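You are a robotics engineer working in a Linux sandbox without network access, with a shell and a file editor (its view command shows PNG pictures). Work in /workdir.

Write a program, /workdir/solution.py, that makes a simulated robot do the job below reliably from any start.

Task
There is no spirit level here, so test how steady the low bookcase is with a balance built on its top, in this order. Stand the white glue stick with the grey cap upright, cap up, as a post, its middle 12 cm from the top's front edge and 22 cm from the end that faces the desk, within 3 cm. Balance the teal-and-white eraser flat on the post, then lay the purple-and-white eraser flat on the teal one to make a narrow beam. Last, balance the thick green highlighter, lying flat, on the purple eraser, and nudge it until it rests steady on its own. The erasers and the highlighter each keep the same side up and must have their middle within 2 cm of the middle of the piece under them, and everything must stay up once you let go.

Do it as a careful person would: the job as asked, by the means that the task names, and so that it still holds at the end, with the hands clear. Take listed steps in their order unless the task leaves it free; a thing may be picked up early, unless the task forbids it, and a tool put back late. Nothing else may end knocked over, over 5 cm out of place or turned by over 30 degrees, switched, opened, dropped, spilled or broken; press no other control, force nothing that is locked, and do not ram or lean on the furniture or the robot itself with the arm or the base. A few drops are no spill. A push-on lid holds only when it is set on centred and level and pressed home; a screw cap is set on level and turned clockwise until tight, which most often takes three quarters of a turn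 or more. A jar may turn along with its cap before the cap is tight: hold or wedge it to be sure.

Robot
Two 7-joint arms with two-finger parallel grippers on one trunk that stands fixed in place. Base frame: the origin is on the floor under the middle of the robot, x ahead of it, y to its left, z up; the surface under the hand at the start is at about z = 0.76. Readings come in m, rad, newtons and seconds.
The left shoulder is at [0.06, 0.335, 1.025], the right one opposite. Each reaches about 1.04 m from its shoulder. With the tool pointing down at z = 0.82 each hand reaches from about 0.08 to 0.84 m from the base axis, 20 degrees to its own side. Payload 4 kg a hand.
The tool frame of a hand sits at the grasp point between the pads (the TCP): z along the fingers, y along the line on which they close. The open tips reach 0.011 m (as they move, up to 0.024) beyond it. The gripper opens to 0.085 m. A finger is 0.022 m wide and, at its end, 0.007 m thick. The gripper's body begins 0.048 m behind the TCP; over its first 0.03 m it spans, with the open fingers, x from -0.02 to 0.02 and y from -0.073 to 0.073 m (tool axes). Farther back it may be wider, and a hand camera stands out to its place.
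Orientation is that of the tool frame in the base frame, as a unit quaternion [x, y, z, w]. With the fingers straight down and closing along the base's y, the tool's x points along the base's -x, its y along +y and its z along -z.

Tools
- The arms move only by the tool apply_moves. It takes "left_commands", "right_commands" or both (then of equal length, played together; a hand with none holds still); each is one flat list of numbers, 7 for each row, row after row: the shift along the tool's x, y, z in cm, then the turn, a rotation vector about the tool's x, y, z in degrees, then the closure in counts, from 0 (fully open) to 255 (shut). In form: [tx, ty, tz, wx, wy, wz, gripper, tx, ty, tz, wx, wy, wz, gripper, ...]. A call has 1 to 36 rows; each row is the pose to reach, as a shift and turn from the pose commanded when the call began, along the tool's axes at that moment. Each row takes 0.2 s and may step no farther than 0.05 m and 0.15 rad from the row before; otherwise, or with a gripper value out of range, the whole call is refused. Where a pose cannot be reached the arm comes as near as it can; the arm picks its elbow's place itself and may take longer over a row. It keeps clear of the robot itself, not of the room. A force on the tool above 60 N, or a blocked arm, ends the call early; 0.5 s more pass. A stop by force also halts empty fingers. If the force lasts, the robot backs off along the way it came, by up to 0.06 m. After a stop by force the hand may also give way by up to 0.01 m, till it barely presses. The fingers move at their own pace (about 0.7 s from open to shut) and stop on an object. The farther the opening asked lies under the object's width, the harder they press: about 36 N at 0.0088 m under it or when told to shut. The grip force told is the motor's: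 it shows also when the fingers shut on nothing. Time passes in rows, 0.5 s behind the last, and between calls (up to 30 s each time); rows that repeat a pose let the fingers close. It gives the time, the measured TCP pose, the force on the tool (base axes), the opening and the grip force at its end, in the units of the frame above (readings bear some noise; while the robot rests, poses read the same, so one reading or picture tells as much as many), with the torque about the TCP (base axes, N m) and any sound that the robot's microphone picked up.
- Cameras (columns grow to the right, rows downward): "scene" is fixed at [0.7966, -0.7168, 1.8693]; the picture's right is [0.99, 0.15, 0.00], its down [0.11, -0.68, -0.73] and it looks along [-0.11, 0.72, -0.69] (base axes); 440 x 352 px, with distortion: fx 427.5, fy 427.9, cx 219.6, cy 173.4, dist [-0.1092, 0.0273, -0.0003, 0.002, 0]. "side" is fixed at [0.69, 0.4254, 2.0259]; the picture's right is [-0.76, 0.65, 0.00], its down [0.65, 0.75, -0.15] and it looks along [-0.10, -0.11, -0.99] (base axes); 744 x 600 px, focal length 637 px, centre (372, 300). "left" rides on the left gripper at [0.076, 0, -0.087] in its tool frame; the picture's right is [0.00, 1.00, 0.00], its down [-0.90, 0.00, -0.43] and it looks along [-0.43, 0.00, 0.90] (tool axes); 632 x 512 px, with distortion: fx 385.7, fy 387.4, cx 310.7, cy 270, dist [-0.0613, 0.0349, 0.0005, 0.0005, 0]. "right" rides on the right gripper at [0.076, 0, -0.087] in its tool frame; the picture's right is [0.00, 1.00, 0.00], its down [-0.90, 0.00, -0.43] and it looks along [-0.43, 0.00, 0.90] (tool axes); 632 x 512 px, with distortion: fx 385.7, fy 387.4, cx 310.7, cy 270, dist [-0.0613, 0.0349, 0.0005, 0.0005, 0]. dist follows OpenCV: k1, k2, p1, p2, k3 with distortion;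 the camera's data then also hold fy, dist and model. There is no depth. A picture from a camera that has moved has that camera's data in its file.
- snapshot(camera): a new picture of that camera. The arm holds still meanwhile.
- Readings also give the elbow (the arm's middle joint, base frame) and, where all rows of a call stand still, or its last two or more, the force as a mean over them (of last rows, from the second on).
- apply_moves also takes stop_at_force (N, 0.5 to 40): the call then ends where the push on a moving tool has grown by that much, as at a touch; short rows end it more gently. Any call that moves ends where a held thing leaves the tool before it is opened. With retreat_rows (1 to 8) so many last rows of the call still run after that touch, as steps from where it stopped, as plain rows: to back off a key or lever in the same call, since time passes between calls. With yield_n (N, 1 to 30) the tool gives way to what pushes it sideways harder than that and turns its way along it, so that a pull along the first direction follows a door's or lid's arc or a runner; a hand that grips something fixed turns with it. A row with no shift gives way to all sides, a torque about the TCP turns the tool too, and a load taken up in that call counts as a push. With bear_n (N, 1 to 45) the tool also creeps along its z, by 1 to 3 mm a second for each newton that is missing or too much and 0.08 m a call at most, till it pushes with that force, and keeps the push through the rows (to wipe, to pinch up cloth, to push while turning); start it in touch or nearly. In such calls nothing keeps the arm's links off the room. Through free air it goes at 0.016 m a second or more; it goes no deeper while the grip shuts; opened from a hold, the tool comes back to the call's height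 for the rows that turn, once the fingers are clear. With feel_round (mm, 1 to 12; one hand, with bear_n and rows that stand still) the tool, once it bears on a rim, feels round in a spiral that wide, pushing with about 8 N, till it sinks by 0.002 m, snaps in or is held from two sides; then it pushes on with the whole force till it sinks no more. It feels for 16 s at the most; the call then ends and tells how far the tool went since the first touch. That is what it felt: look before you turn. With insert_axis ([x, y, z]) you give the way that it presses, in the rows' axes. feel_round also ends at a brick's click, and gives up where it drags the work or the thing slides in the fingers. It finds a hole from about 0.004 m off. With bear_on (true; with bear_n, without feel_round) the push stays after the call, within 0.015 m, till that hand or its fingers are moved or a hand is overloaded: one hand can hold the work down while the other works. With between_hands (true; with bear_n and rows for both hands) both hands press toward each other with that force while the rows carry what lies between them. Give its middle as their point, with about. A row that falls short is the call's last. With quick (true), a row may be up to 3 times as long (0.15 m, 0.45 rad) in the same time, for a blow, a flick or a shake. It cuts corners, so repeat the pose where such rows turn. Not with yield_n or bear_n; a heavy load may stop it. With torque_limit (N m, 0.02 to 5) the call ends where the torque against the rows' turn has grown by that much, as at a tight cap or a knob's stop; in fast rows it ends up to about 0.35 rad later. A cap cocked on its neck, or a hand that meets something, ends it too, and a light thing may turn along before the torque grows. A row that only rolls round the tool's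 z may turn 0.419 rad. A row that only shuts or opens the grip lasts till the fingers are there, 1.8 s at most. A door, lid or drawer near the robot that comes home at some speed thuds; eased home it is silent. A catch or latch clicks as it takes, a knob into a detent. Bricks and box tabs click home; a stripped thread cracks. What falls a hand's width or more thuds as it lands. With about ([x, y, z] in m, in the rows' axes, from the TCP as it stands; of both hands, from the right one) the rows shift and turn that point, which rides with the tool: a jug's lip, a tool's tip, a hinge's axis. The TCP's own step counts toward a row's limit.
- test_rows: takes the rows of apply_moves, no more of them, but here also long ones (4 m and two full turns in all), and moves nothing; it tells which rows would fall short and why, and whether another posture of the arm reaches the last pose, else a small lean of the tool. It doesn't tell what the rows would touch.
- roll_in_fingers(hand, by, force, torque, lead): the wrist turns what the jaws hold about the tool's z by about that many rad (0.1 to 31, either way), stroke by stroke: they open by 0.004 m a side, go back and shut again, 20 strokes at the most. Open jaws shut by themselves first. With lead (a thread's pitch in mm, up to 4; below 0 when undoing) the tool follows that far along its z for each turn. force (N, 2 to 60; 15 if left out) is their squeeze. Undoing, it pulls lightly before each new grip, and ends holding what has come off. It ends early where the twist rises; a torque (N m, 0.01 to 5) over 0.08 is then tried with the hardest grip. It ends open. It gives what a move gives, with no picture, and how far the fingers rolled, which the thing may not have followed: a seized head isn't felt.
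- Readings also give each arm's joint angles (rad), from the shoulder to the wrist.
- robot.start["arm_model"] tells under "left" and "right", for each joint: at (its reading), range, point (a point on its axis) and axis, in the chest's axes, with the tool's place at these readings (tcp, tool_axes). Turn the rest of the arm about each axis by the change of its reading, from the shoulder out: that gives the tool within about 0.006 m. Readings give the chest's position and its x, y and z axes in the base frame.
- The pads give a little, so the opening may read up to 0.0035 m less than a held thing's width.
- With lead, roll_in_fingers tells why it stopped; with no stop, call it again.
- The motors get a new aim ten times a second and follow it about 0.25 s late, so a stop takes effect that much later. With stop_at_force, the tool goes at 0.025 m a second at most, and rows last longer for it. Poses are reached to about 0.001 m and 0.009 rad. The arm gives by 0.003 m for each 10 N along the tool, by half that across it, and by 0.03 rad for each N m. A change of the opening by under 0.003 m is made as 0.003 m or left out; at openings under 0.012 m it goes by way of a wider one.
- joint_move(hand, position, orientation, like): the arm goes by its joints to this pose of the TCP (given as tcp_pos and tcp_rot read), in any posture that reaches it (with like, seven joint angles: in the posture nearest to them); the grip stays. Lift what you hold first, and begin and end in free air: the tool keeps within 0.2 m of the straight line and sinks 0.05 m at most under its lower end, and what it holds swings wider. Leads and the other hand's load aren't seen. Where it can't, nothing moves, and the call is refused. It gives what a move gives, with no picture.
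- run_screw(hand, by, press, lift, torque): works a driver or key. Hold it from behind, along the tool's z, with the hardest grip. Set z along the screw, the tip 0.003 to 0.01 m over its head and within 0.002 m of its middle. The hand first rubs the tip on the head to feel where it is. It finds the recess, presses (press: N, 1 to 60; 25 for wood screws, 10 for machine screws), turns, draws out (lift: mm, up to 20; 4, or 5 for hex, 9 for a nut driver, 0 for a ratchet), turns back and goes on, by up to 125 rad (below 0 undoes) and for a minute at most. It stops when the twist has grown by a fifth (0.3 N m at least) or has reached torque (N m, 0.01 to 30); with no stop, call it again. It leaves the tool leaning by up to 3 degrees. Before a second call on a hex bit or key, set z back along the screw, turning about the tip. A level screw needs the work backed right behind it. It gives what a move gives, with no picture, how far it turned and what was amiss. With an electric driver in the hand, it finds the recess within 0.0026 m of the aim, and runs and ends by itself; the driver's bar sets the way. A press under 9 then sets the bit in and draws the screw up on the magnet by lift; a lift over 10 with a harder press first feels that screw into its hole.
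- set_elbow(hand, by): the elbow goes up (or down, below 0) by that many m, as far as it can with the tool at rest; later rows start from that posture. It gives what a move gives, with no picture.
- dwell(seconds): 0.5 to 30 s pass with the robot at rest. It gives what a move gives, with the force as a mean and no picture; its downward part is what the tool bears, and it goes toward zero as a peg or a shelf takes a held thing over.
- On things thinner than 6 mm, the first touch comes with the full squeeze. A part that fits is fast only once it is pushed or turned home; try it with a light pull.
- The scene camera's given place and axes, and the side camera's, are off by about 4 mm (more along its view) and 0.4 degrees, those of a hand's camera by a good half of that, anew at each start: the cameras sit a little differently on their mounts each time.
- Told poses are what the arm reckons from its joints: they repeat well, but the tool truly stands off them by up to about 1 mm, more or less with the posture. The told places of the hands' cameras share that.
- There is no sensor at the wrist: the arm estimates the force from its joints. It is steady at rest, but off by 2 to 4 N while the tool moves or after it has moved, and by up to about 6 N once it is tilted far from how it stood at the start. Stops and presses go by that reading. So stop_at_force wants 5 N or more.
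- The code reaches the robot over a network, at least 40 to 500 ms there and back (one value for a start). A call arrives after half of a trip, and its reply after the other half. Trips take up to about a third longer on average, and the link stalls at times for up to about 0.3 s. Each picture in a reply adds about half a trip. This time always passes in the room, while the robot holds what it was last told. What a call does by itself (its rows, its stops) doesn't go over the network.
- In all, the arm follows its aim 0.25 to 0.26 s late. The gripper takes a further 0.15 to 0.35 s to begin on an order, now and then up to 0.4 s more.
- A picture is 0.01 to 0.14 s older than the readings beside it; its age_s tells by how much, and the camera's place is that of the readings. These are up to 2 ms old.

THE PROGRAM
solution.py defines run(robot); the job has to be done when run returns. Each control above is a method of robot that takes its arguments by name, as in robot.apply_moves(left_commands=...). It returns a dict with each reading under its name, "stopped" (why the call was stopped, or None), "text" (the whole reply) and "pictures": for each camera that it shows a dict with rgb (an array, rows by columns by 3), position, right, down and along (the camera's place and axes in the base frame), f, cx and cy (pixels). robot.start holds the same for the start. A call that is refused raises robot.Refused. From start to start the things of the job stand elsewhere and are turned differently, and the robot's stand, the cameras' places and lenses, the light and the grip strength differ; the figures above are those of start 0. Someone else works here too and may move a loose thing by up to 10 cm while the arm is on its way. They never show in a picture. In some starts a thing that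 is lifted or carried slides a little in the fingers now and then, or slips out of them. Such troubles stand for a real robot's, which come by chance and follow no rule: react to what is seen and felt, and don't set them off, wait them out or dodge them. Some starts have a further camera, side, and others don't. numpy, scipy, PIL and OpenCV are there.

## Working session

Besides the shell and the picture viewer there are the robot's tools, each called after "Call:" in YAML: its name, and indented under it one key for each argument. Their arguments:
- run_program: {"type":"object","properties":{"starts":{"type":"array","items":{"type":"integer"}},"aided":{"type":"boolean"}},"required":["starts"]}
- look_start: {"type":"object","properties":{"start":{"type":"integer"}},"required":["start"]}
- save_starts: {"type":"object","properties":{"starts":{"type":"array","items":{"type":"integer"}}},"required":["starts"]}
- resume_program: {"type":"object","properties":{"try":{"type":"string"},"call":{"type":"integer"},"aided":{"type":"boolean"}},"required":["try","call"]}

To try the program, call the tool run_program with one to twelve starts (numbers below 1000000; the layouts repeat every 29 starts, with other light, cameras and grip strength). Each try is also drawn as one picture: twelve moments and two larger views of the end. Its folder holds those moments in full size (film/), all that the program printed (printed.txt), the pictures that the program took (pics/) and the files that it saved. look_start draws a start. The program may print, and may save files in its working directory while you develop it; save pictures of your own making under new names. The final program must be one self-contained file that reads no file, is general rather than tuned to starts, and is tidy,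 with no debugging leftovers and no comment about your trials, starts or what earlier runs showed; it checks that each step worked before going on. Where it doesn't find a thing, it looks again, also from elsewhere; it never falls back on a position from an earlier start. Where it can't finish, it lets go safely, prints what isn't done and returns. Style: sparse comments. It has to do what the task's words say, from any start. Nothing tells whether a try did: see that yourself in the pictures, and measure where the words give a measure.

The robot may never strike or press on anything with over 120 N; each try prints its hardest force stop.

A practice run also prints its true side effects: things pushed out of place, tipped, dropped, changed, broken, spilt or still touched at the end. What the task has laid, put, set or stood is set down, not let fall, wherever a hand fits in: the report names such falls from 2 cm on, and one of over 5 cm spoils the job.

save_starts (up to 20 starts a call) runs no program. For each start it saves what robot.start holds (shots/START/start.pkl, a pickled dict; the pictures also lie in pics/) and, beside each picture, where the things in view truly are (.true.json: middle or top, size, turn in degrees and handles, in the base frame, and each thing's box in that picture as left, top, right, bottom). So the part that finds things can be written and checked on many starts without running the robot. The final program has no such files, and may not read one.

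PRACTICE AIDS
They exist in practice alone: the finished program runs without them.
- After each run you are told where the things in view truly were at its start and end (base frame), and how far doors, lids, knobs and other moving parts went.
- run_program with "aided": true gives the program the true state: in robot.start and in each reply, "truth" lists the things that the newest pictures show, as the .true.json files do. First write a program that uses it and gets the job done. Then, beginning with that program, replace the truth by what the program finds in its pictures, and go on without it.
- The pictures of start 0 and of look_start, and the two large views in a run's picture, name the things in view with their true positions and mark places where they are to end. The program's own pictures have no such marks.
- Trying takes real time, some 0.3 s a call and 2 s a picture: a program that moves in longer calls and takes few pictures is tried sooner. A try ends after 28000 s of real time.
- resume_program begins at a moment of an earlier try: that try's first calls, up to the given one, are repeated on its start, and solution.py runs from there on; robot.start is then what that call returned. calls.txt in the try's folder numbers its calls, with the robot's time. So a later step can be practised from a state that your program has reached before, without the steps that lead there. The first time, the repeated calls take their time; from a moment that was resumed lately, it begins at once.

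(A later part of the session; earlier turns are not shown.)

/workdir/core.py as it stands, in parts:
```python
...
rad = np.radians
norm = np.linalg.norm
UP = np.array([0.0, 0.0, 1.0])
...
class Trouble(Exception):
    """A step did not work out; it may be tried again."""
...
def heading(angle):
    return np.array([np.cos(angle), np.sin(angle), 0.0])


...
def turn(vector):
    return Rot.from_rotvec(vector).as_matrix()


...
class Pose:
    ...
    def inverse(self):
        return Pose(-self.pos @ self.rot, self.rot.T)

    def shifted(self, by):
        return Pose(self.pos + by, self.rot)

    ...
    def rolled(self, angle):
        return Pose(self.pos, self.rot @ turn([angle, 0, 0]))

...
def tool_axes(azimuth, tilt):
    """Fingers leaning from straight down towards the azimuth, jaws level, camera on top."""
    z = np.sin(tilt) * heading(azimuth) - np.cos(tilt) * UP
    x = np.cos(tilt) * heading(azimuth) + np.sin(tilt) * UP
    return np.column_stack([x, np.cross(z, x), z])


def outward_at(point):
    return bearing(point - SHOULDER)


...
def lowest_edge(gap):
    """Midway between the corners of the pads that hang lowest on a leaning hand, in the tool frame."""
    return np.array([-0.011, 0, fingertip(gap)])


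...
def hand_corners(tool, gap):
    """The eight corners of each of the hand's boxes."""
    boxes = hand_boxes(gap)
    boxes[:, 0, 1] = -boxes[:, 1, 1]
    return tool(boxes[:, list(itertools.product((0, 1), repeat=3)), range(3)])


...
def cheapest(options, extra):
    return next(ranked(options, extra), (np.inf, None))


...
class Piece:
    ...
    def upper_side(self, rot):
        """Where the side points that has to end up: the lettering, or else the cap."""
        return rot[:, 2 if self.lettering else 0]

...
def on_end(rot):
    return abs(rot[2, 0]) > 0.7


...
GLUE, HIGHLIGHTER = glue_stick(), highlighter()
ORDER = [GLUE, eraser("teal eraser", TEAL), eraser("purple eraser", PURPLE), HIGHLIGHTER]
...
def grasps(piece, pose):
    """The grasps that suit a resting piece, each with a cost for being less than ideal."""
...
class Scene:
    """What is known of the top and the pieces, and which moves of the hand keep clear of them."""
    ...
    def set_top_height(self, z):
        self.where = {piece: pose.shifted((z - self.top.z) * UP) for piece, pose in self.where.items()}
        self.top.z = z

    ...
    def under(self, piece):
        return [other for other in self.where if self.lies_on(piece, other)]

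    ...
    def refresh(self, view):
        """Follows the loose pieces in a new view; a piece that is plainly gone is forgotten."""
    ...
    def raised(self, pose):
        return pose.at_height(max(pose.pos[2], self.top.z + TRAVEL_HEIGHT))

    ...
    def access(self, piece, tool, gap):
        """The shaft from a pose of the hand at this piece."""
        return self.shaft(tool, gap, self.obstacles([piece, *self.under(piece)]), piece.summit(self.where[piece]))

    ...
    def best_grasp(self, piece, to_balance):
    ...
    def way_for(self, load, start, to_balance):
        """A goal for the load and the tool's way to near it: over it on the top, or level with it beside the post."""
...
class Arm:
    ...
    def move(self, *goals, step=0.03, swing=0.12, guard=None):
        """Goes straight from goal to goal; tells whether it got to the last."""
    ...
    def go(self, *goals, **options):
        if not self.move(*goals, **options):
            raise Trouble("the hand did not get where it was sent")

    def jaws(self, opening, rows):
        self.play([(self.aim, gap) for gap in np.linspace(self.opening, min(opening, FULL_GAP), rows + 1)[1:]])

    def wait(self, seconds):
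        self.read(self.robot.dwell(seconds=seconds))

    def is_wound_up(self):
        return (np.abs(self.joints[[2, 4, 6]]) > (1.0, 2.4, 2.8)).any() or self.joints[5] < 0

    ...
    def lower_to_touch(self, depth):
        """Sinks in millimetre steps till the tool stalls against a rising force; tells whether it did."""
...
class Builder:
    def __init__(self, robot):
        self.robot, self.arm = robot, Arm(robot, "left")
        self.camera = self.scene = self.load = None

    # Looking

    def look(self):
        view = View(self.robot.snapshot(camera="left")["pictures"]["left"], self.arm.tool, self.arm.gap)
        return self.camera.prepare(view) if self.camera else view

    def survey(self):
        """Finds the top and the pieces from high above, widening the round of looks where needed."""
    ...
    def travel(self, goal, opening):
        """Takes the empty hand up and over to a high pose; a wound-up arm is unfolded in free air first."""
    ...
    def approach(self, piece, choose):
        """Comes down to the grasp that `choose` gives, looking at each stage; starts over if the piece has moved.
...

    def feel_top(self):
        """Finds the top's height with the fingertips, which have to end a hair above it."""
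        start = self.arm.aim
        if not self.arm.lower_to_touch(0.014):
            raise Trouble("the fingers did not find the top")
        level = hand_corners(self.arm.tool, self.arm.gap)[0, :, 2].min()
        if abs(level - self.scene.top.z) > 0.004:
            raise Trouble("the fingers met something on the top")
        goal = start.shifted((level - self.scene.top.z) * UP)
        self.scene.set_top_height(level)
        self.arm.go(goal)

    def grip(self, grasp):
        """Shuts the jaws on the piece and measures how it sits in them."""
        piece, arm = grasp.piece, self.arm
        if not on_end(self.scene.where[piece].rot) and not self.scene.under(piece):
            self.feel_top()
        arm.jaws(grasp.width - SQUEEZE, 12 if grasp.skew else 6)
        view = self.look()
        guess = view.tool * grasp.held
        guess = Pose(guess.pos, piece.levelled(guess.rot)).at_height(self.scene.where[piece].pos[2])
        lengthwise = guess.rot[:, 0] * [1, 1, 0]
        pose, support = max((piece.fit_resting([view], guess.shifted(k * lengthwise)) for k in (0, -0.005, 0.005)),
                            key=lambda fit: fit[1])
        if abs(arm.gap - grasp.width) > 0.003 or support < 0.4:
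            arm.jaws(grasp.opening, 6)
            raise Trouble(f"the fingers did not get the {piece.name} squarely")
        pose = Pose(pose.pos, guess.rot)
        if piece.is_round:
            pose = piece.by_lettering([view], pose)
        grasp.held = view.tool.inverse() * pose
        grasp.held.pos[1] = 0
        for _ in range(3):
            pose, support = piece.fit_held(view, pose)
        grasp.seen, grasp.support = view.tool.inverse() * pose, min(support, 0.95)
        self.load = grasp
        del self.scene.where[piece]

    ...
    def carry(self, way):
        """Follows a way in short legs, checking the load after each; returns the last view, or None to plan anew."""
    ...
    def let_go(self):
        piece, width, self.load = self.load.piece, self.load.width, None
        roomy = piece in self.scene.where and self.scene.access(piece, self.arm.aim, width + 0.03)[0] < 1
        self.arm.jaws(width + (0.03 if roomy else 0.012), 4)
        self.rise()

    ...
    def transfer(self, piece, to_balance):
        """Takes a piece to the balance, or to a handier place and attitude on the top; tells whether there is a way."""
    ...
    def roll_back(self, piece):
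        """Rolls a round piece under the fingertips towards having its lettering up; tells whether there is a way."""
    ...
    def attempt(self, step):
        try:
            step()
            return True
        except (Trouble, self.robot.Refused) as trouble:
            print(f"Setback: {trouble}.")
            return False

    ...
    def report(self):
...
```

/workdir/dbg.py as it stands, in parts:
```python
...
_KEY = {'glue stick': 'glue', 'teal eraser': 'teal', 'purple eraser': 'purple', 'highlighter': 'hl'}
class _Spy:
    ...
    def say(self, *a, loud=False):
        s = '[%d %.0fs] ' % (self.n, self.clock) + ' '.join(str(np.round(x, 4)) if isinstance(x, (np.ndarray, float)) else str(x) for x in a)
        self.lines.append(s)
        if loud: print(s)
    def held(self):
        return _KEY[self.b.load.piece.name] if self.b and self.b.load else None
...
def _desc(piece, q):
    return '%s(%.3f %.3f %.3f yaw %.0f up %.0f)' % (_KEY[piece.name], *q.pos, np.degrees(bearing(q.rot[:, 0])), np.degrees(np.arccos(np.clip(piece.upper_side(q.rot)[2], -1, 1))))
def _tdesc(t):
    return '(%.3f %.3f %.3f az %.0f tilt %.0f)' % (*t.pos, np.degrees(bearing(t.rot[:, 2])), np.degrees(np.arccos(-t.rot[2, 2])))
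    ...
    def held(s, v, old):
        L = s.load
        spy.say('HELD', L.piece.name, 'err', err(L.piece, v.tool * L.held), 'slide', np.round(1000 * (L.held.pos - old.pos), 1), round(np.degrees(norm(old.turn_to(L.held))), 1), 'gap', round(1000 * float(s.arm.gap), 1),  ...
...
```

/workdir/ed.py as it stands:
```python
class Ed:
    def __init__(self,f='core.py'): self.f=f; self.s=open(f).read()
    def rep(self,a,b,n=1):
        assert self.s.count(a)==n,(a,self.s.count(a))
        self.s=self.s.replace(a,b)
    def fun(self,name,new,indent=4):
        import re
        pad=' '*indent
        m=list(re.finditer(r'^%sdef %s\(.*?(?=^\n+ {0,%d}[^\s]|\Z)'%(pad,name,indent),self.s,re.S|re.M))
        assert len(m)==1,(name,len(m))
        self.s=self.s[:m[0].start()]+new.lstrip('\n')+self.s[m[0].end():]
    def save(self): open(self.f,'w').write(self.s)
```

```bash
cd /workdir && grep -v LOOSE runs/014_start16/dbg.txt | cut -c1-190; grep LOOSE runs/014_start16/dbg.txt | head -4 | cut -c1-300
```

```text
[2 10s] UNFOLD
[10 19s] GRASP glue stick True (0.925 0.260 0.953 az -5 tilt 50) 0 55 cpu 0.3
[19 42s] GRIP glue(0.929 0.259 0.947 yaw 144 up 0) err [-0.6  0.5 -1.6] sup 0.92 gap 24.4 J [-0.   1.  -0.2  1.   0.4  0.3 -0.3]
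[19 42s] WAY glue(0.795 0.201 0.947 yaw 16 up 0) (0.925 0.259 0.973 az -5 tilt 50) (0.858 0.229 0.973 az 12 tilt 50) (0.791 0.199 0.973 az 30 tilt 50) (0.791 0.199 0.973 az 30 tilt 50) cpu 0
[21 43s] HELD glue stick err [-1.   0.  -1.8] slide [0. 0. 0.] 0.0 gap 24.4 cpu 0.0
[23 45s] HELD glue stick err [-0.7  1.2 -1.2] slide [0. 0. 0.] 0.0 gap 24.4 cpu 0.0
[25 48s] HELD glue stick err [-1.1  0.1 -0.5] slide [0. 0. 0.] 0.0 gap 24.4 cpu 0.0
[27 49s] HELD glue stick err [-1.3  0.7 -1.2] slide [0. 0. 0.] 0.0 gap 24.4 cpu 0.0
[34 55s] TOUCH True 4.0 [-0.8  1.5  2.7]
[35 55s] HELD glue stick err [-0.9  0.4 -1.1] slide [0. 0. 0.] 0.0 gap 24.4 cpu 0.0
[39 65s] LETGO glue(0.795 0.201 0.947 yaw 169 up 0) J [ 0.7  0.7  0.6  1.1  0.4  0.8 -1.1]
[43 70s] REVIEW 1 glue(0.795 0.202 0.947 yaw -37 up 0)[-1.4  1.2 -1. ]
[43 70s] GRASP teal eraser True (0.723 0.382 0.922 az -1 tilt 40) 0 85 cpu 0.2
[60 87s] TOUCH True 6.8 [1.9 1.5 2.3]
[61 88s] TOP 0.8985 0.8996
[63 91s] GRIP teal(0.729 0.380 0.905 yaw -90 up 0) err [-0.9  0.5 -0.6] sup 0.95 gap 61.9 J [-0.2  0.6 -0.1  1.7 -0.1  0.1  0.2]
[63 91s] WAY teal(0.795 0.202 1.002 yaw -55 up 0) (0.723 0.381 0.984 az 0 tilt 40) (0.747 0.341 0.984 az 17 tilt 40) (0.772 0.302 0.984 az 35 tilt 40) (0.772 0.302 1.041 az 35 tilt 40) cpu 0
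[65 93s] HELD teal eraser err [-1.3  0.2 -0.7] slide [0. 0. 0.] 0.0 gap 61.9 cpu 0.0
[67 95s] HELD teal eraser err [-0.3  0.7 -0.1] slide [0. 0. 0.] 0.0 gap 61.9 cpu 0.0
[69 97s] HELD teal eraser err [-0.1  0.3 -0.1] slide [0. 0. 0.] 0.0 gap 61.9 cpu 0.0
[71 100s] HELD teal eraser err [-0.9 -0.   0. ] slide [0. 0. 0.] 0.0 gap 61.9 cpu 0.0
[73 102s] HELD teal eraser err [-0.7  0.5  0. ] slide [0. 0. 0.] 0.0 gap 61.9 cpu 0.0
[75 104s] HELD teal eraser err [-0.5  0.5  0. ] slide [0. 0. 0.] 0.0 gap 61.9 cpu 0.0
[77 106s] HELD teal eraser err [-0.9  0.3  0.3] slide [0. 0. 0.] 0.0 gap 61.9 cpu 0.0
[85 112s] TOUCH True 4.6 [ 0.1 -0.8  3.5]
[86 112s] HELD teal eraser err [-0.7 -0.2 -0.2] slide [0. 0. 0.] 0.0 gap 61.9 cpu 0.0
[87 116s] WATCH teal eraser [0. 0. 0.]
[90 120s] LETGO teal(0.795 0.202 1.002 yaw -55 up 0) J [ 0.8  0.7  0.8  1.1  0.1  1.  -0.9]
[94 125s] REVIEW 2 glue(0.794 0.202 0.948 yaw 104 up 0)[-1.9  1.3  0.1] teal(0.795 0.203 1.002 yaw -55 up 0)[-0.4  0.7 -0.6]
[94 125s] GRASP purple eraser True (0.730 0.030 0.928 az 0 tilt 40) 0 52 cpu 0.2
[110 142s] TOUCH True 5.5 [2.1 1.6 1.9]
[111 143s] TOP 0.8996 0.8997
[113 146s] GRIP purple(0.740 0.031 0.905 yaw 0 up 0) err [-0.1  0.9 -0.7] sup 0.95 gap 22.1 J [ 0.8  0.8  0.5  1.4  0.   0.4 -0.6]
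[113 146s] WAY purple(0.794 0.202 1.014 yaw -55 up 0) (0.730 0.031 0.964 az 0 tilt 40) (0.719 0.155 0.964 az -27 tilt 40) (0.749 0.279 0.964 az -55 tilt 40) (0.749 0.279 1.057 az -55 tilt 40
[115 148s] HELD purple eraser err [0.1 1.3 0.1] slide [0. 0. 0.] 0.0 gap 22.1 cpu 0.0
[117 151s] HELD purple eraser err [-1.   0.5 -0.6] slide [0. 0. 0.] 0.0 gap 22.1 cpu 0.0
[119 153s] HELD purple eraser err [-0.4  1.3 -0.8] slide [0. 0. 0.] 0.0 gap 22.1 cpu 0.0
[121 155s] HELD purple eraser err [-0.5  0.7 -0.9] slide [0. 0. 0.] 0.0 gap 22.1 cpu 0.0
[123 157s] HELD purple eraser err [ 0.1  0.9 -1.6] slide [0. 0. 0.] 0.0 gap 22.1 cpu 0.0
[125 159s] HELD purple eraser err [-1.   0.2 -1.4] slide [0. 0. 0.] 0.0 gap 22.1 cpu 0.0
[127 160s] HELD purple eraser err [-0.2  0.4 -1.6] slide [0. 0. 0.] 0.0 gap 22.1 cpu 0.0
[129 163s] HELD purple eraser err [-0.1  0.  -0.7] slide [0. 0. 0.] 0.0 gap 22.1 cpu 0.0
[131 164s] HELD purple eraser err [-0.2  0.9 -1. ] slide [0. 0. 0.] 0.0 gap 22.1 cpu 0.0
[140 172s] TOUCH True 5.8 [-0.4 -0.7  0.8]
[141 172s] HELD purple eraser err [-0.1  0.2 -0.6] slide [0. 0. 0.] 0.0 gap 22.1 cpu 0.0
[142 176s] WATCH purple eraser [0. 0. 0.]
[145 180s] LETGO purple(0.795 0.201 1.014 yaw -55 up 0) J [-0.5  0.8 -0.8  1.   0.   1.   0.9]
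[149 185s] REVIEW 3 glue(0.794 0.202 0.948 yaw 168 up 0)[-2.1  1.2  0.2] teal(0.795 0.203 1.003 yaw -55 up 0)[-0.4  0.9 -0.5] purple(0.794 0.202 1.014 yaw -56 up 0)[-0.6  0.8  0.1]
[149 185s] GRASP highlighter True (0.769 0.102 0.928 az -0 tilt 40) 0 47 cpu 0.1
[164 202s] TOUCH True 5.2 [-1.3  0.4  1.1]
[165 203s] TOP 0.8997 0.8996
[167 206s] GRIP hl(0.780 0.100 0.908 yaw -0 up 2) err [ 0.   0.8 -1.2] sup 0.78 gap 15.6 J [ 0.5  0.8  0.1  1.3  0.5  0.4 -0.8]
[167 206s] WAY hl(0.794 0.202 1.028 yaw 34 up 2) (0.772 0.099 0.950 az 0 tilt 40) (0.772 0.109 0.950 az 17 tilt 40) (0.773 0.119 0.950 az 34 tilt 40) (0.773 0.119 1.070 az 34 tilt 40) cpu 0.
[169 208s] HELD highlighter err [-0.3  0.5 -0.3] slide [0. 0. 0.] 0.0 gap 15.6 cpu 0.0
[171 209s] HELD highlighter err [ 0.   0.9 -0.1] slide [0. 0. 0.] 0.0 gap 15.6 cpu 0.0
[173 211s] HELD highlighter err [-0.3  0.3 -0.2] slide [0. 0. 0.] 0.0 gap 15.6 cpu 0.0
[175 214s] HELD highlighter err [-0.4  0.1 -0.1] slide [0. 0. 0.] 0.0 gap 15.6 cpu 0.0
[177 216s] HELD highlighter err [ 0.1  0.4 -0.2] slide [0. 0. 0.] 0.0 gap 15.6 cpu 0.0
[179 218s] HELD highlighter err [-0.7  0.1 -0.4] slide [0. 0. 0.] 0.0 gap 15.6 cpu 0.0
[181 220s] HELD highlighter err [-0.7  0.5 -0.4] slide [0. 0. 0.] 0.0 gap 15.6 cpu 0.0
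[189 227s] TOUCH True 5.0 [0.9 1.4 1.3]
[190 227s] HELD highlighter err [-0.4  0.3 -0. ] slide [0. 0. 0.] 0.0 gap 15.6 cpu 0.0
[193 234s] WATCH highlighter [ 0.046  -0.0673 -0.    ]
[196 239s] LETGO hl(0.794 0.203 1.028 yaw 34 up 2) J [ 0.5  0.8  0.3  0.8  0.3  1.2 -1. ]
[200 243s] REVIEW 4 glue(0.794 0.202 0.948 yaw -106 up 0)[-2.1  1.4  0.1] teal(0.795 0.203 1.002 yaw -54 up 0)[-0.5  1.1 -0.6] purple(0.794 0.202 1.014 yaw -56 up 0)[-0.6  0.7 -0. ] hl(0.793
[205 251s] REVIEW 4 glue(0.794 0.202 0.948 yaw -112 up 0)[-2.2  1.3  0.1] teal(0.794 0.203 1.002 yaw -54 up 0)[-0.6  1.  -0.6] purple(0.794 0.202 1.014 yaw -56 up 0)[-0.8  0.6 -0. ] hl(0.793
[206 254s] END cpu 14
[12 32s] LOOSE glue(0.929 0.258 0.947 yaw -30 up 0)[-1.4  0.2 -1. ] teal(0.728 0.381 0.904 yaw -91 up 0)[-1.6  0.9 -1.7] purple(0.739 0.030 0.904 yaw 0 up 0)[-0.6  0.1 -1.7] hl(0.779 0.101 0.907 yaw 0 up 0)[-1.1  0.5 -1. ] cpu 0.0
[14 35s] LOOSE glue(0.929 0.258 0.947 yaw -19 up 0)[-1.2  0.4 -1. ] teal(0.728 0.381 0.904 yaw -91 up 0)[-1.6  0.9 -1.7] purple(0.739 0.030 0.904 yaw 0 up 0)[-0.6  0.1 -1.7] hl(0.779 0.101 0.907 yaw 0 up 0)[-1.1  0.5 -1. ] cpu 0.0
[17 40s] LOOSE glue(0.930 0.258 0.947 yaw -5 up 0)[-0.5  0.3 -1. ] teal(0.728 0.381 0.904 yaw -91 up 0)[-1.6  0.9 -1.7] purple(0.739 0.030 0.904 yaw 0 up 0)[-0.6  0.1 -1.7] hl(0.779 0.101 0.907 yaw 0 up 0)[-1.1  0.5 -1. ] cpu 0.0
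[43 70s] LOOSE teal(0.728 0.381 0.904 yaw -91 up 0)[-1.6  0.9 -1.7] purple(0.739 0.030 0.904 yaw 0 up 0)[-0.6  0.1 -1.7] hl(0.779 0.101 0.907 yaw 0 up 0)[-1.1  0.5 -1. ] cpu 0.0
```

View /workdir/runs/014_start16/film.png

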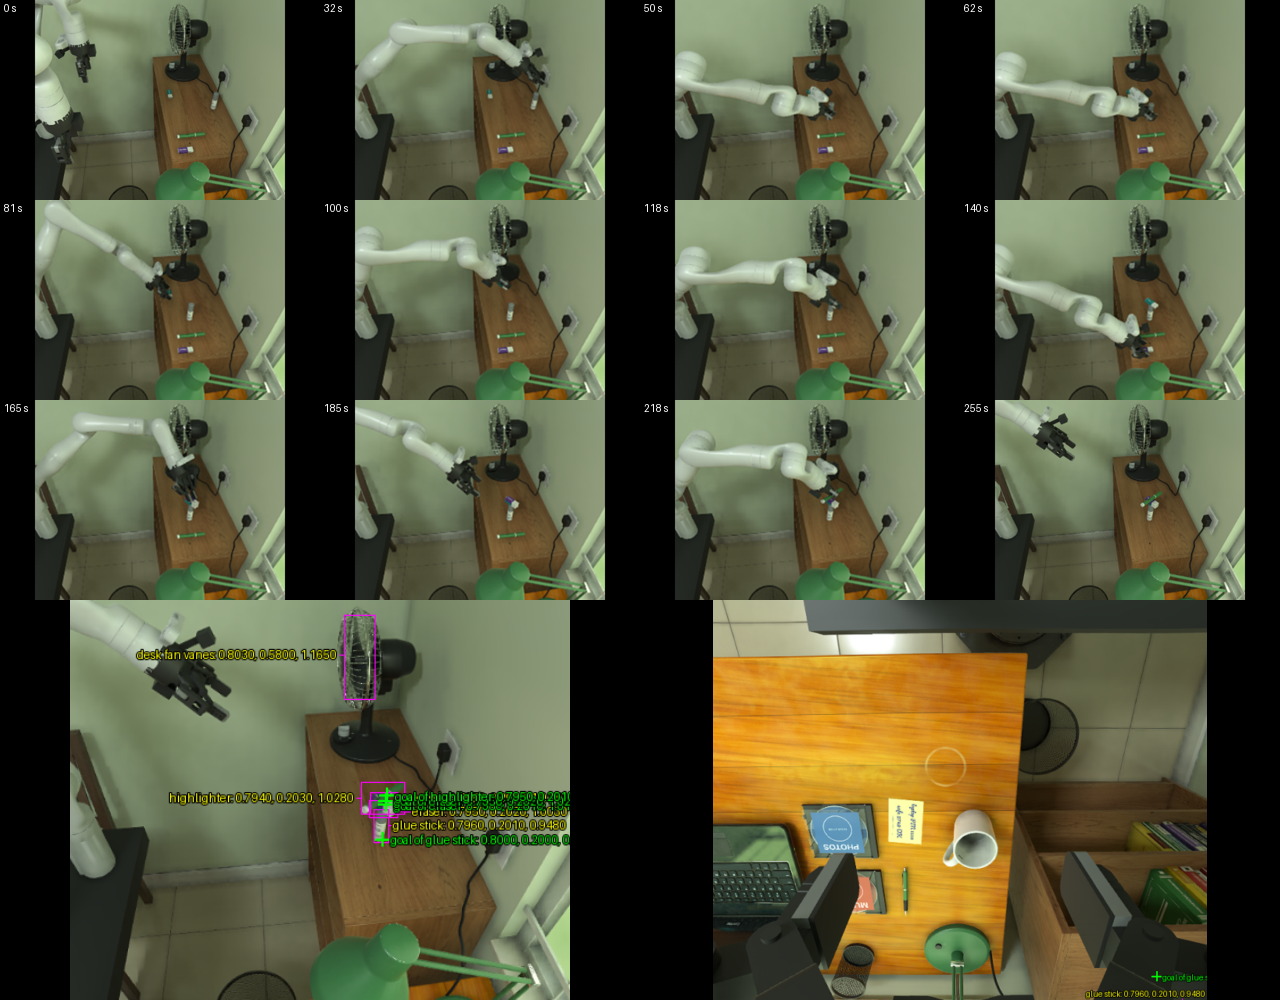

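```bash
cd /workdir && python - <<'E'
from ed import Ed
e=Ed()
e.rep("rad([40, 50, 30, 58, 20])","rad([40, 33, 50, 58, 25])")
e.rep("rad([-42, -28, -14, 14, 28, 42]) if piece.is_round]","rad([-42, -28, -14, 14, 28, 42])]")
e.save()
E
cat > exp.py <<'E'

_dbg_run = run
def main(spy):
    b = Builder(spy); b.survey(); sc = b.scene
    for piece, skew in ((ORDER[2], 28), (ORDER[2], -42), (ORDER[1], 0), (HIGHLIGHTER, -28), (HIGHLIGHTER, 42)):
        if not skew: continue
        def choose():
            pose = sc.where[piece]
            return cheapest([(c, g) for c, g in grasps(piece, pose) if abs(g.skew - rad(skew)) < 0.01], lambda g: sc.access(piece, pose * g.tool, g.opening)[0])[1]
        try:
            g = b.approach(piece, choose)
            if not g: print('none'); continue
            print(piece.name, skew, _tdesc(b.arm.tool), 'before', spy.T[_KEY[piece.name]]['yaw'])
            b.grip(g)
            print('   after', spy.T[_KEY[piece.name]], b.arm.gap, g.support, _desc(piece, b.arm.tool * g.held))
            sc.where[piece] = b.arm.tool * g.held
            b.let_go()
        except Trouble as t:
            print('trouble', t, b.arm.gap, spy.T[_KEY[piece.name]]); sc.refresh(b.look())
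def run(robot): _dbg_run(robot, main)
E
cat core.py dbg.py exp.py > solution.py
```

```text
(no output)
```

Call:
run_program:
  starts: [16]
  aided: true

```text
start 16: the program ran to its end; ended at 144 s after 107 calls; force stops 0; side effects: none; picture: runs/015_start16/film.png
truly, at the start (base frame, m): glue stick middle [0.93, 0.258, 0.948], turned -83.0 degrees; low bookcase top top [0.838, 0.37, 0.9], turned -90.0 degrees; eraser middle [0.73, 0.38, 0.906], turned -90.0 degrees; eraser middle [0.74, 0.03, 0.906], turned 0.0 degrees; highlighter middle [0.78, 0.1, 0.908], turned 0.0 degrees; mug middle [0.53, -0.2, 0.807], turned -50.0 degrees
truly, at the end (base frame, m): glue stick middle [0.93, 0.258, 0.948], turned -83.0 degrees; low bookcase top top [0.838, 0.37, 0.9], turned -90.0 degrees; eraser middle [0.73, 0.38, 0.906], turned -90.0 degrees; eraser middle [0.741, 0.031, 0.906], turned 29.0 degrees; highlighter middle [0.781, 0.104, 0.908], turned 13.0 degrees; desk lamp plug middle [0.988, 0.05, 1.03], turned -90.0 degrees; desk lamp cord middle [0.923, -0.041, 0.893]; desk fan plug middle [0.988, 0.34, 1.03], turned -90.0 degrees; desk fan cord middle [0.954, 0.397, 0.922]; desk lamp middle [0.776, -0.22, 0.988], turned -90.0 degrees; paperback middle [0.802, 0.346, 0.728], turned -90.0 degrees
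truly, parts that move: desk fan vanes turns from 0 (shut) to 180 (open) degrees: 0 at the start, 0 to 0 on the way, 0 at the end; desk fan speed dial turns from 0 (shut) to 120 (open) degrees: 0 at the start, 0 to 0 on the way, 0 at the end; desk lamp switch slides from 0 (shut) to 2 (open) mm: -0 at the start, -0 to -0 on the way, -0 at the end
purple eraser 28 (0.731 0.027 0.927 az 28 tilt 40) before 0.0
   after {'name': 'eraser', 'centre': [0.741, 0.031, 0.906], 'size': [0.062, 0.022, 0.012], 'yaw': 29.0, 'tilt': 0, 'foot_top_z': [0.9, 0.912]} 0.0221 0.95 purple(0.740 0.032 0.905 yaw 28 up 0)
purple eraser -42 (0.732 0.034 0.927 az -13 tilt 40) before 29.0
trouble the fingers did not find the top 0.0852 {'name': 'eraser', 'centre': [0.741, 0.031, 0.906], 'size': [0.062, 0.022, 0.012], 'yaw': 29.0, 'tilt': 0, 'foot_top_z': [0.9, 0.912]}
highlighter -28 (0.771 0.104 0.928 az -28 tilt 40) before 0.0
   after {'name': 'highlighter', 'centre': [0.78, 0.1, 0.909], 'size': [0.122, 0.017, 0.017], 'yaw': -29.0, 'tilt': 3, 'foot_top_z': [0.9, 0.917]} 0.0161 0.8141592920353983 hl(0.780 0.100 0.907 yaw -28 up 0)
highlighter 42 (0.769 0.101 0.927 az 13 tilt 40) before -29.0
   after {'name': 'highlighter', 'centre': [0.781, 0.103, 0.909], 'size': [0.122, 0.017, 0.017], 'yaw': 13.0, 'tilt': 12, 'foot_top_z': [0.899, 0.919]} 0.0161 0.9142857142857143 hl(0.780 0.103 0.907 yaw 13 up 14)
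[107 144s] END cpu 18
```

```bash
cd /workdir && grep -v LOOSE runs/015_start16/dbg.txt | cut -c1-190; sed -n '38,62p' runs/015_start16/calls.txt | cut -c1-220
```

```text
[2 10s] UNFOLD
[27 46s] TOUCH True 7.7 [0.  1.3 1.8]
[28 47s] TOP 0.8985 0.8998
[30 50s] GRIP purple(0.740 0.032 0.905 yaw 28 up 0) err [-0.5  0.7 -0.7] sup 0.95 gap 22.1 J [ 0.8  0.9  0.2  1.   0.6  1.  -1.4]
[33 57s] LETGO purple(0.740 0.032 0.905 yaw 28 up 0) J [ 0.8  0.7  0.2  1.   0.5  1.2 -1.3]
[54 79s] TOUCH False 12.3 [0.8 0.8 1. ]
[54 79s] TROUBLE feel_top the fingers did not find the top
[75 101s] TOUCH True 7.6 [1.3 1.1 1.3]
[76 102s] TOP 0.8998 0.8993
[78 106s] GRIP hl(0.780 0.100 0.907 yaw -28 up 0) err [-0.4  0.4 -1.6] sup 0.81 gap 16.1 J [ 0.   0.8 -0.4  1.4  0.2  0.3  0.1]
[81 112s] LETGO hl(0.780 0.100 0.907 yaw -28 up 0) J [ 0.   0.7 -0.5  1.1  0.2  0.8  0.1]
[101 132s] TOUCH True 9.8 [-0.5  1.2  0.5]
[102 133s] TOP 0.8993 0.8997
[103 138s] MOVED hl [0.78, 0.1, 0.909] [0.781, 0.103, 0.909] 13.0 12 tcp [0.77   0.1007 0.9276]
[104 138s] GRIP hl(0.780 0.103 0.907 yaw 13 up 14) err [-0.6  0.2 -1.5] sup 0.91 gap 16.1 J [ 0.6  0.8  0.2  1.2  0.5  0.6 -1.1]
[107 144s] LETGO hl(0.780 0.103 0.907 yaw 13 up 14) J [ 0.5  0.7  0.1  0.9  0.4  1.  -0.8]
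[107 144s] END cpu 18
38 65.2 s apply_moves
39 66.7 s apply_moves
40 66.8 s snapshot
41 68.0 s apply_moves
42 68.9 s apply_moves
43 69.7 s apply_moves
44 70.5 s apply_moves
45 71.3 s apply_moves
46 72.1 s apply_moves
47 72.9 s apply_moves
48 73.8 s apply_moves
49 74.6 s apply_moves
50 75.4 s apply_moves
51 76.2 s apply_moves
52 77.0 s apply_moves
53 77.8 s apply_moves
54 78.6 s apply_moves
55 78.8 s snapshot
56 80.8 s apply_moves
57 82.8 s apply_moves
58 85.2 s apply_moves
59 85.3 s snapshot
60 87.6 s apply_moves
61 87.7 s snapshot
62 89.7 s apply_moves
```

```bash
cd /workdir && python - <<'E'
from ed import Ed
e=Ed()
e.fun('feel_top','''
    def feel_top(self):
        """Finds the top's true height with the fingertips, which have to close a hair above it."""
        arm, start, seen = self.arm, self.arm.aim, self.scene.top.z
        arm.go(start.shifted(min(0, seen + 0.004 - arm.lowest()) * UP), step=0.004)
        touched, felt = arm.lower_to_touch(0.011), arm.lowest()
        if not touched or abs(felt - seen) > 0.005:
            arm.go(start)
            raise Trouble("the fingers did not find the top")
        self.scene.set_top_height(felt)
        self.top_felt = True
        arm.go(start.shifted((felt - seen) * UP))
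''')
e.rep('''    def is_wound_up(self):''','''    def lowest(self):
        return hand_corners(self.tool, self.gap)[0, :, 2].min()

    def is_wound_up(self):''')
e.rep('''        self.camera = self.scene = self.load = None
''','''        self.camera = self.scene = self.load = None
        self.top_felt = False
''')
e.rep("if not on_end(self.scene.where[piece].rot) and not self.scene.under(piece):","if not (self.top_felt or on_end(self.scene.where[piece].rot) or self.scene.under(piece)):")
e.save()
E
cat > exp.py <<'E'

_dbg_run = run
_G = [[0.818, 0.064], [0.692, 0.308], [0.693, 0.443], [0.89, 0.397], [0.919, 0.293], [0.833, 0.371], [0.956, 0.144], [0.732, 0.28], [0.923, 0.307], [0.94, 0.296], [0.874, 0.364], [0.741, 0.153], [0.771, 0.274], [0.908, 0.094], [0.909, 0.29], [0.855, 0.317], [0.93, 0.258], [0.771, 0.353], [0.944, 0.171], [0.699, 0.148], [0.879, 0.107], [0.906, 0.131], [0.813, 0.294], [0.94, 0.113], [0.912, 0.241], [0.778, 0.402], [0.929, 0.186], [0.889, 0.127], [0.904, 0.113]]
def upto(b, n):
    for _ in range(8):
        if b.scene.built >= n: return
        b.attempt(b.advance); b.attempt(b.free_hand); b.attempt(b.inspect)
def push(b, deg, z=0.985, length=0.06):
    sc = b.scene; post = sc.where[GLUE].pos; d = heading(rad(deg)); rot = tool_axes(outward_at(post), rad(40))
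    tool = Pose([*(post - 0.05 * d)[:2], z] - rot @ lowest_edge(0), rot)
    b.travel(sc.raised(tool), 0); b.arm.move(tool); b.arm.move(tool.shifted((0.02 + length) * d), step=0.006); b.arm.wait(2)
    b.arm.move(sc.raised(b.arm.aim))
def wrong_side(b, piece, times):
    global detour
    old = detour
    for k in range(times):
        detour = lambda p, q: 10 * abs(p.upper_side(q.rot)[2] + k) + 0.2 * old(p, Pose(q.pos, q.rot @ turn([np.pi * (k == 0), 0, 0])))
        if k == 0 and times == 2: detour = lambda p, q: 10 * abs(q.rot[2, 2]) + old(p, q.rolled(np.pi)) * (abs(q.rot[2, 2]) < 0.5)
        b.attempt(lambda: b.transfer(piece, False)); b.attempt(b.free_hand); b.attempt(b.inspect)
    detour = old
def roll(b, angles):
    old = Scene.stroke, HIGHLIGHTER.is_right_way_up
    HIGHLIGHTER.is_right_way_up = lambda *a: False
    for a in angles:
        Scene.stroke = lambda s, p: np.cross(UP, s.where[p].rot[:, 0]) * p.size[2] * rad(a)
        b.attempt(lambda: b.roll_back(HIGHLIGHTER)); b.attempt(b.inspect)
        b.robot.say('STAGED roll', a, b.robot.T['hl'], _desc(HIGHLIGHTER, b.scene.where[HIGHLIGHTER]))
    Scene.stroke, HIGHLIGHTER.is_right_way_up = old
def drop(b, piece, shift, lift=0.02):
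    sc = b.scene; g = b.approach(piece, lambda: sc.best_grasp(piece, True)); b.grip(g)
    goal, way = sc.way_for(g, b.arm.aim, True); b.carry(way)
    if shift is not None: b.carry([b.arm.aim, (goal * g.held.inverse()).shifted(lift * UP), (goal * g.held.inverse()).shifted(lift * UP + np.array([*shift, 0]))])
    b.arm.jaws(g.width + 0.02, 1); b.arm.wait(2); b.load = None
SCEN = {
    16: lambda b: (upto(b, 1), push(b, 10)),
    17: lambda b: (upto(b, 1), push(b, 80)),
    20: lambda b: (upto(b, 1), push(b, -45)),
    21: lambda b: (wrong_side(b, ORDER[1], 2)),
    22: lambda b: (upto(b, 2), wrong_side(b, ORDER[2], 1)),
    23: lambda b: (roll(b, [50, 50])),
    24: lambda b: (upto(b, 4), push(b, 30, 0.96, 0.03)),
    26: lambda b: (upto(b, 2), drop(b, ORDER[2], (0.05, 0.03))),
    27: lambda b: (upto(b, 3), drop(b, HIGHLIGHTER, (0.01, -0.02))),
    28: lambda b: (upto(b, 1), drop(b, ORDER[1], (0.015, 0.0))),
}
def main(spy):
    g = [t for t in spy.start['truth'] if t['name'] == 'glue stick']
    b = Builder(spy); b.survey()
    k = int(np.argmin(norm(np.array(_G) - b.scene.where[GLUE].pos[:2], axis=1)))
    b.attempt(lambda: SCEN[k](b))
    spy.say('STAGED', k, loud=True)
    b.attempt(b.inspect)
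    spy.say('STATE', *[(n, t['centre'], t['yaw'], t['tilt']) for n, t in spy.T.items() if 'yaw' in t])
    b.attempt(b.build); b.attempt(b.withdraw); b.report()
def run(robot): _dbg_run(robot, main)
E
cat core.py dbg.py exp.py > solution.py && python -c "import solution"
```

```text
(no output)
```

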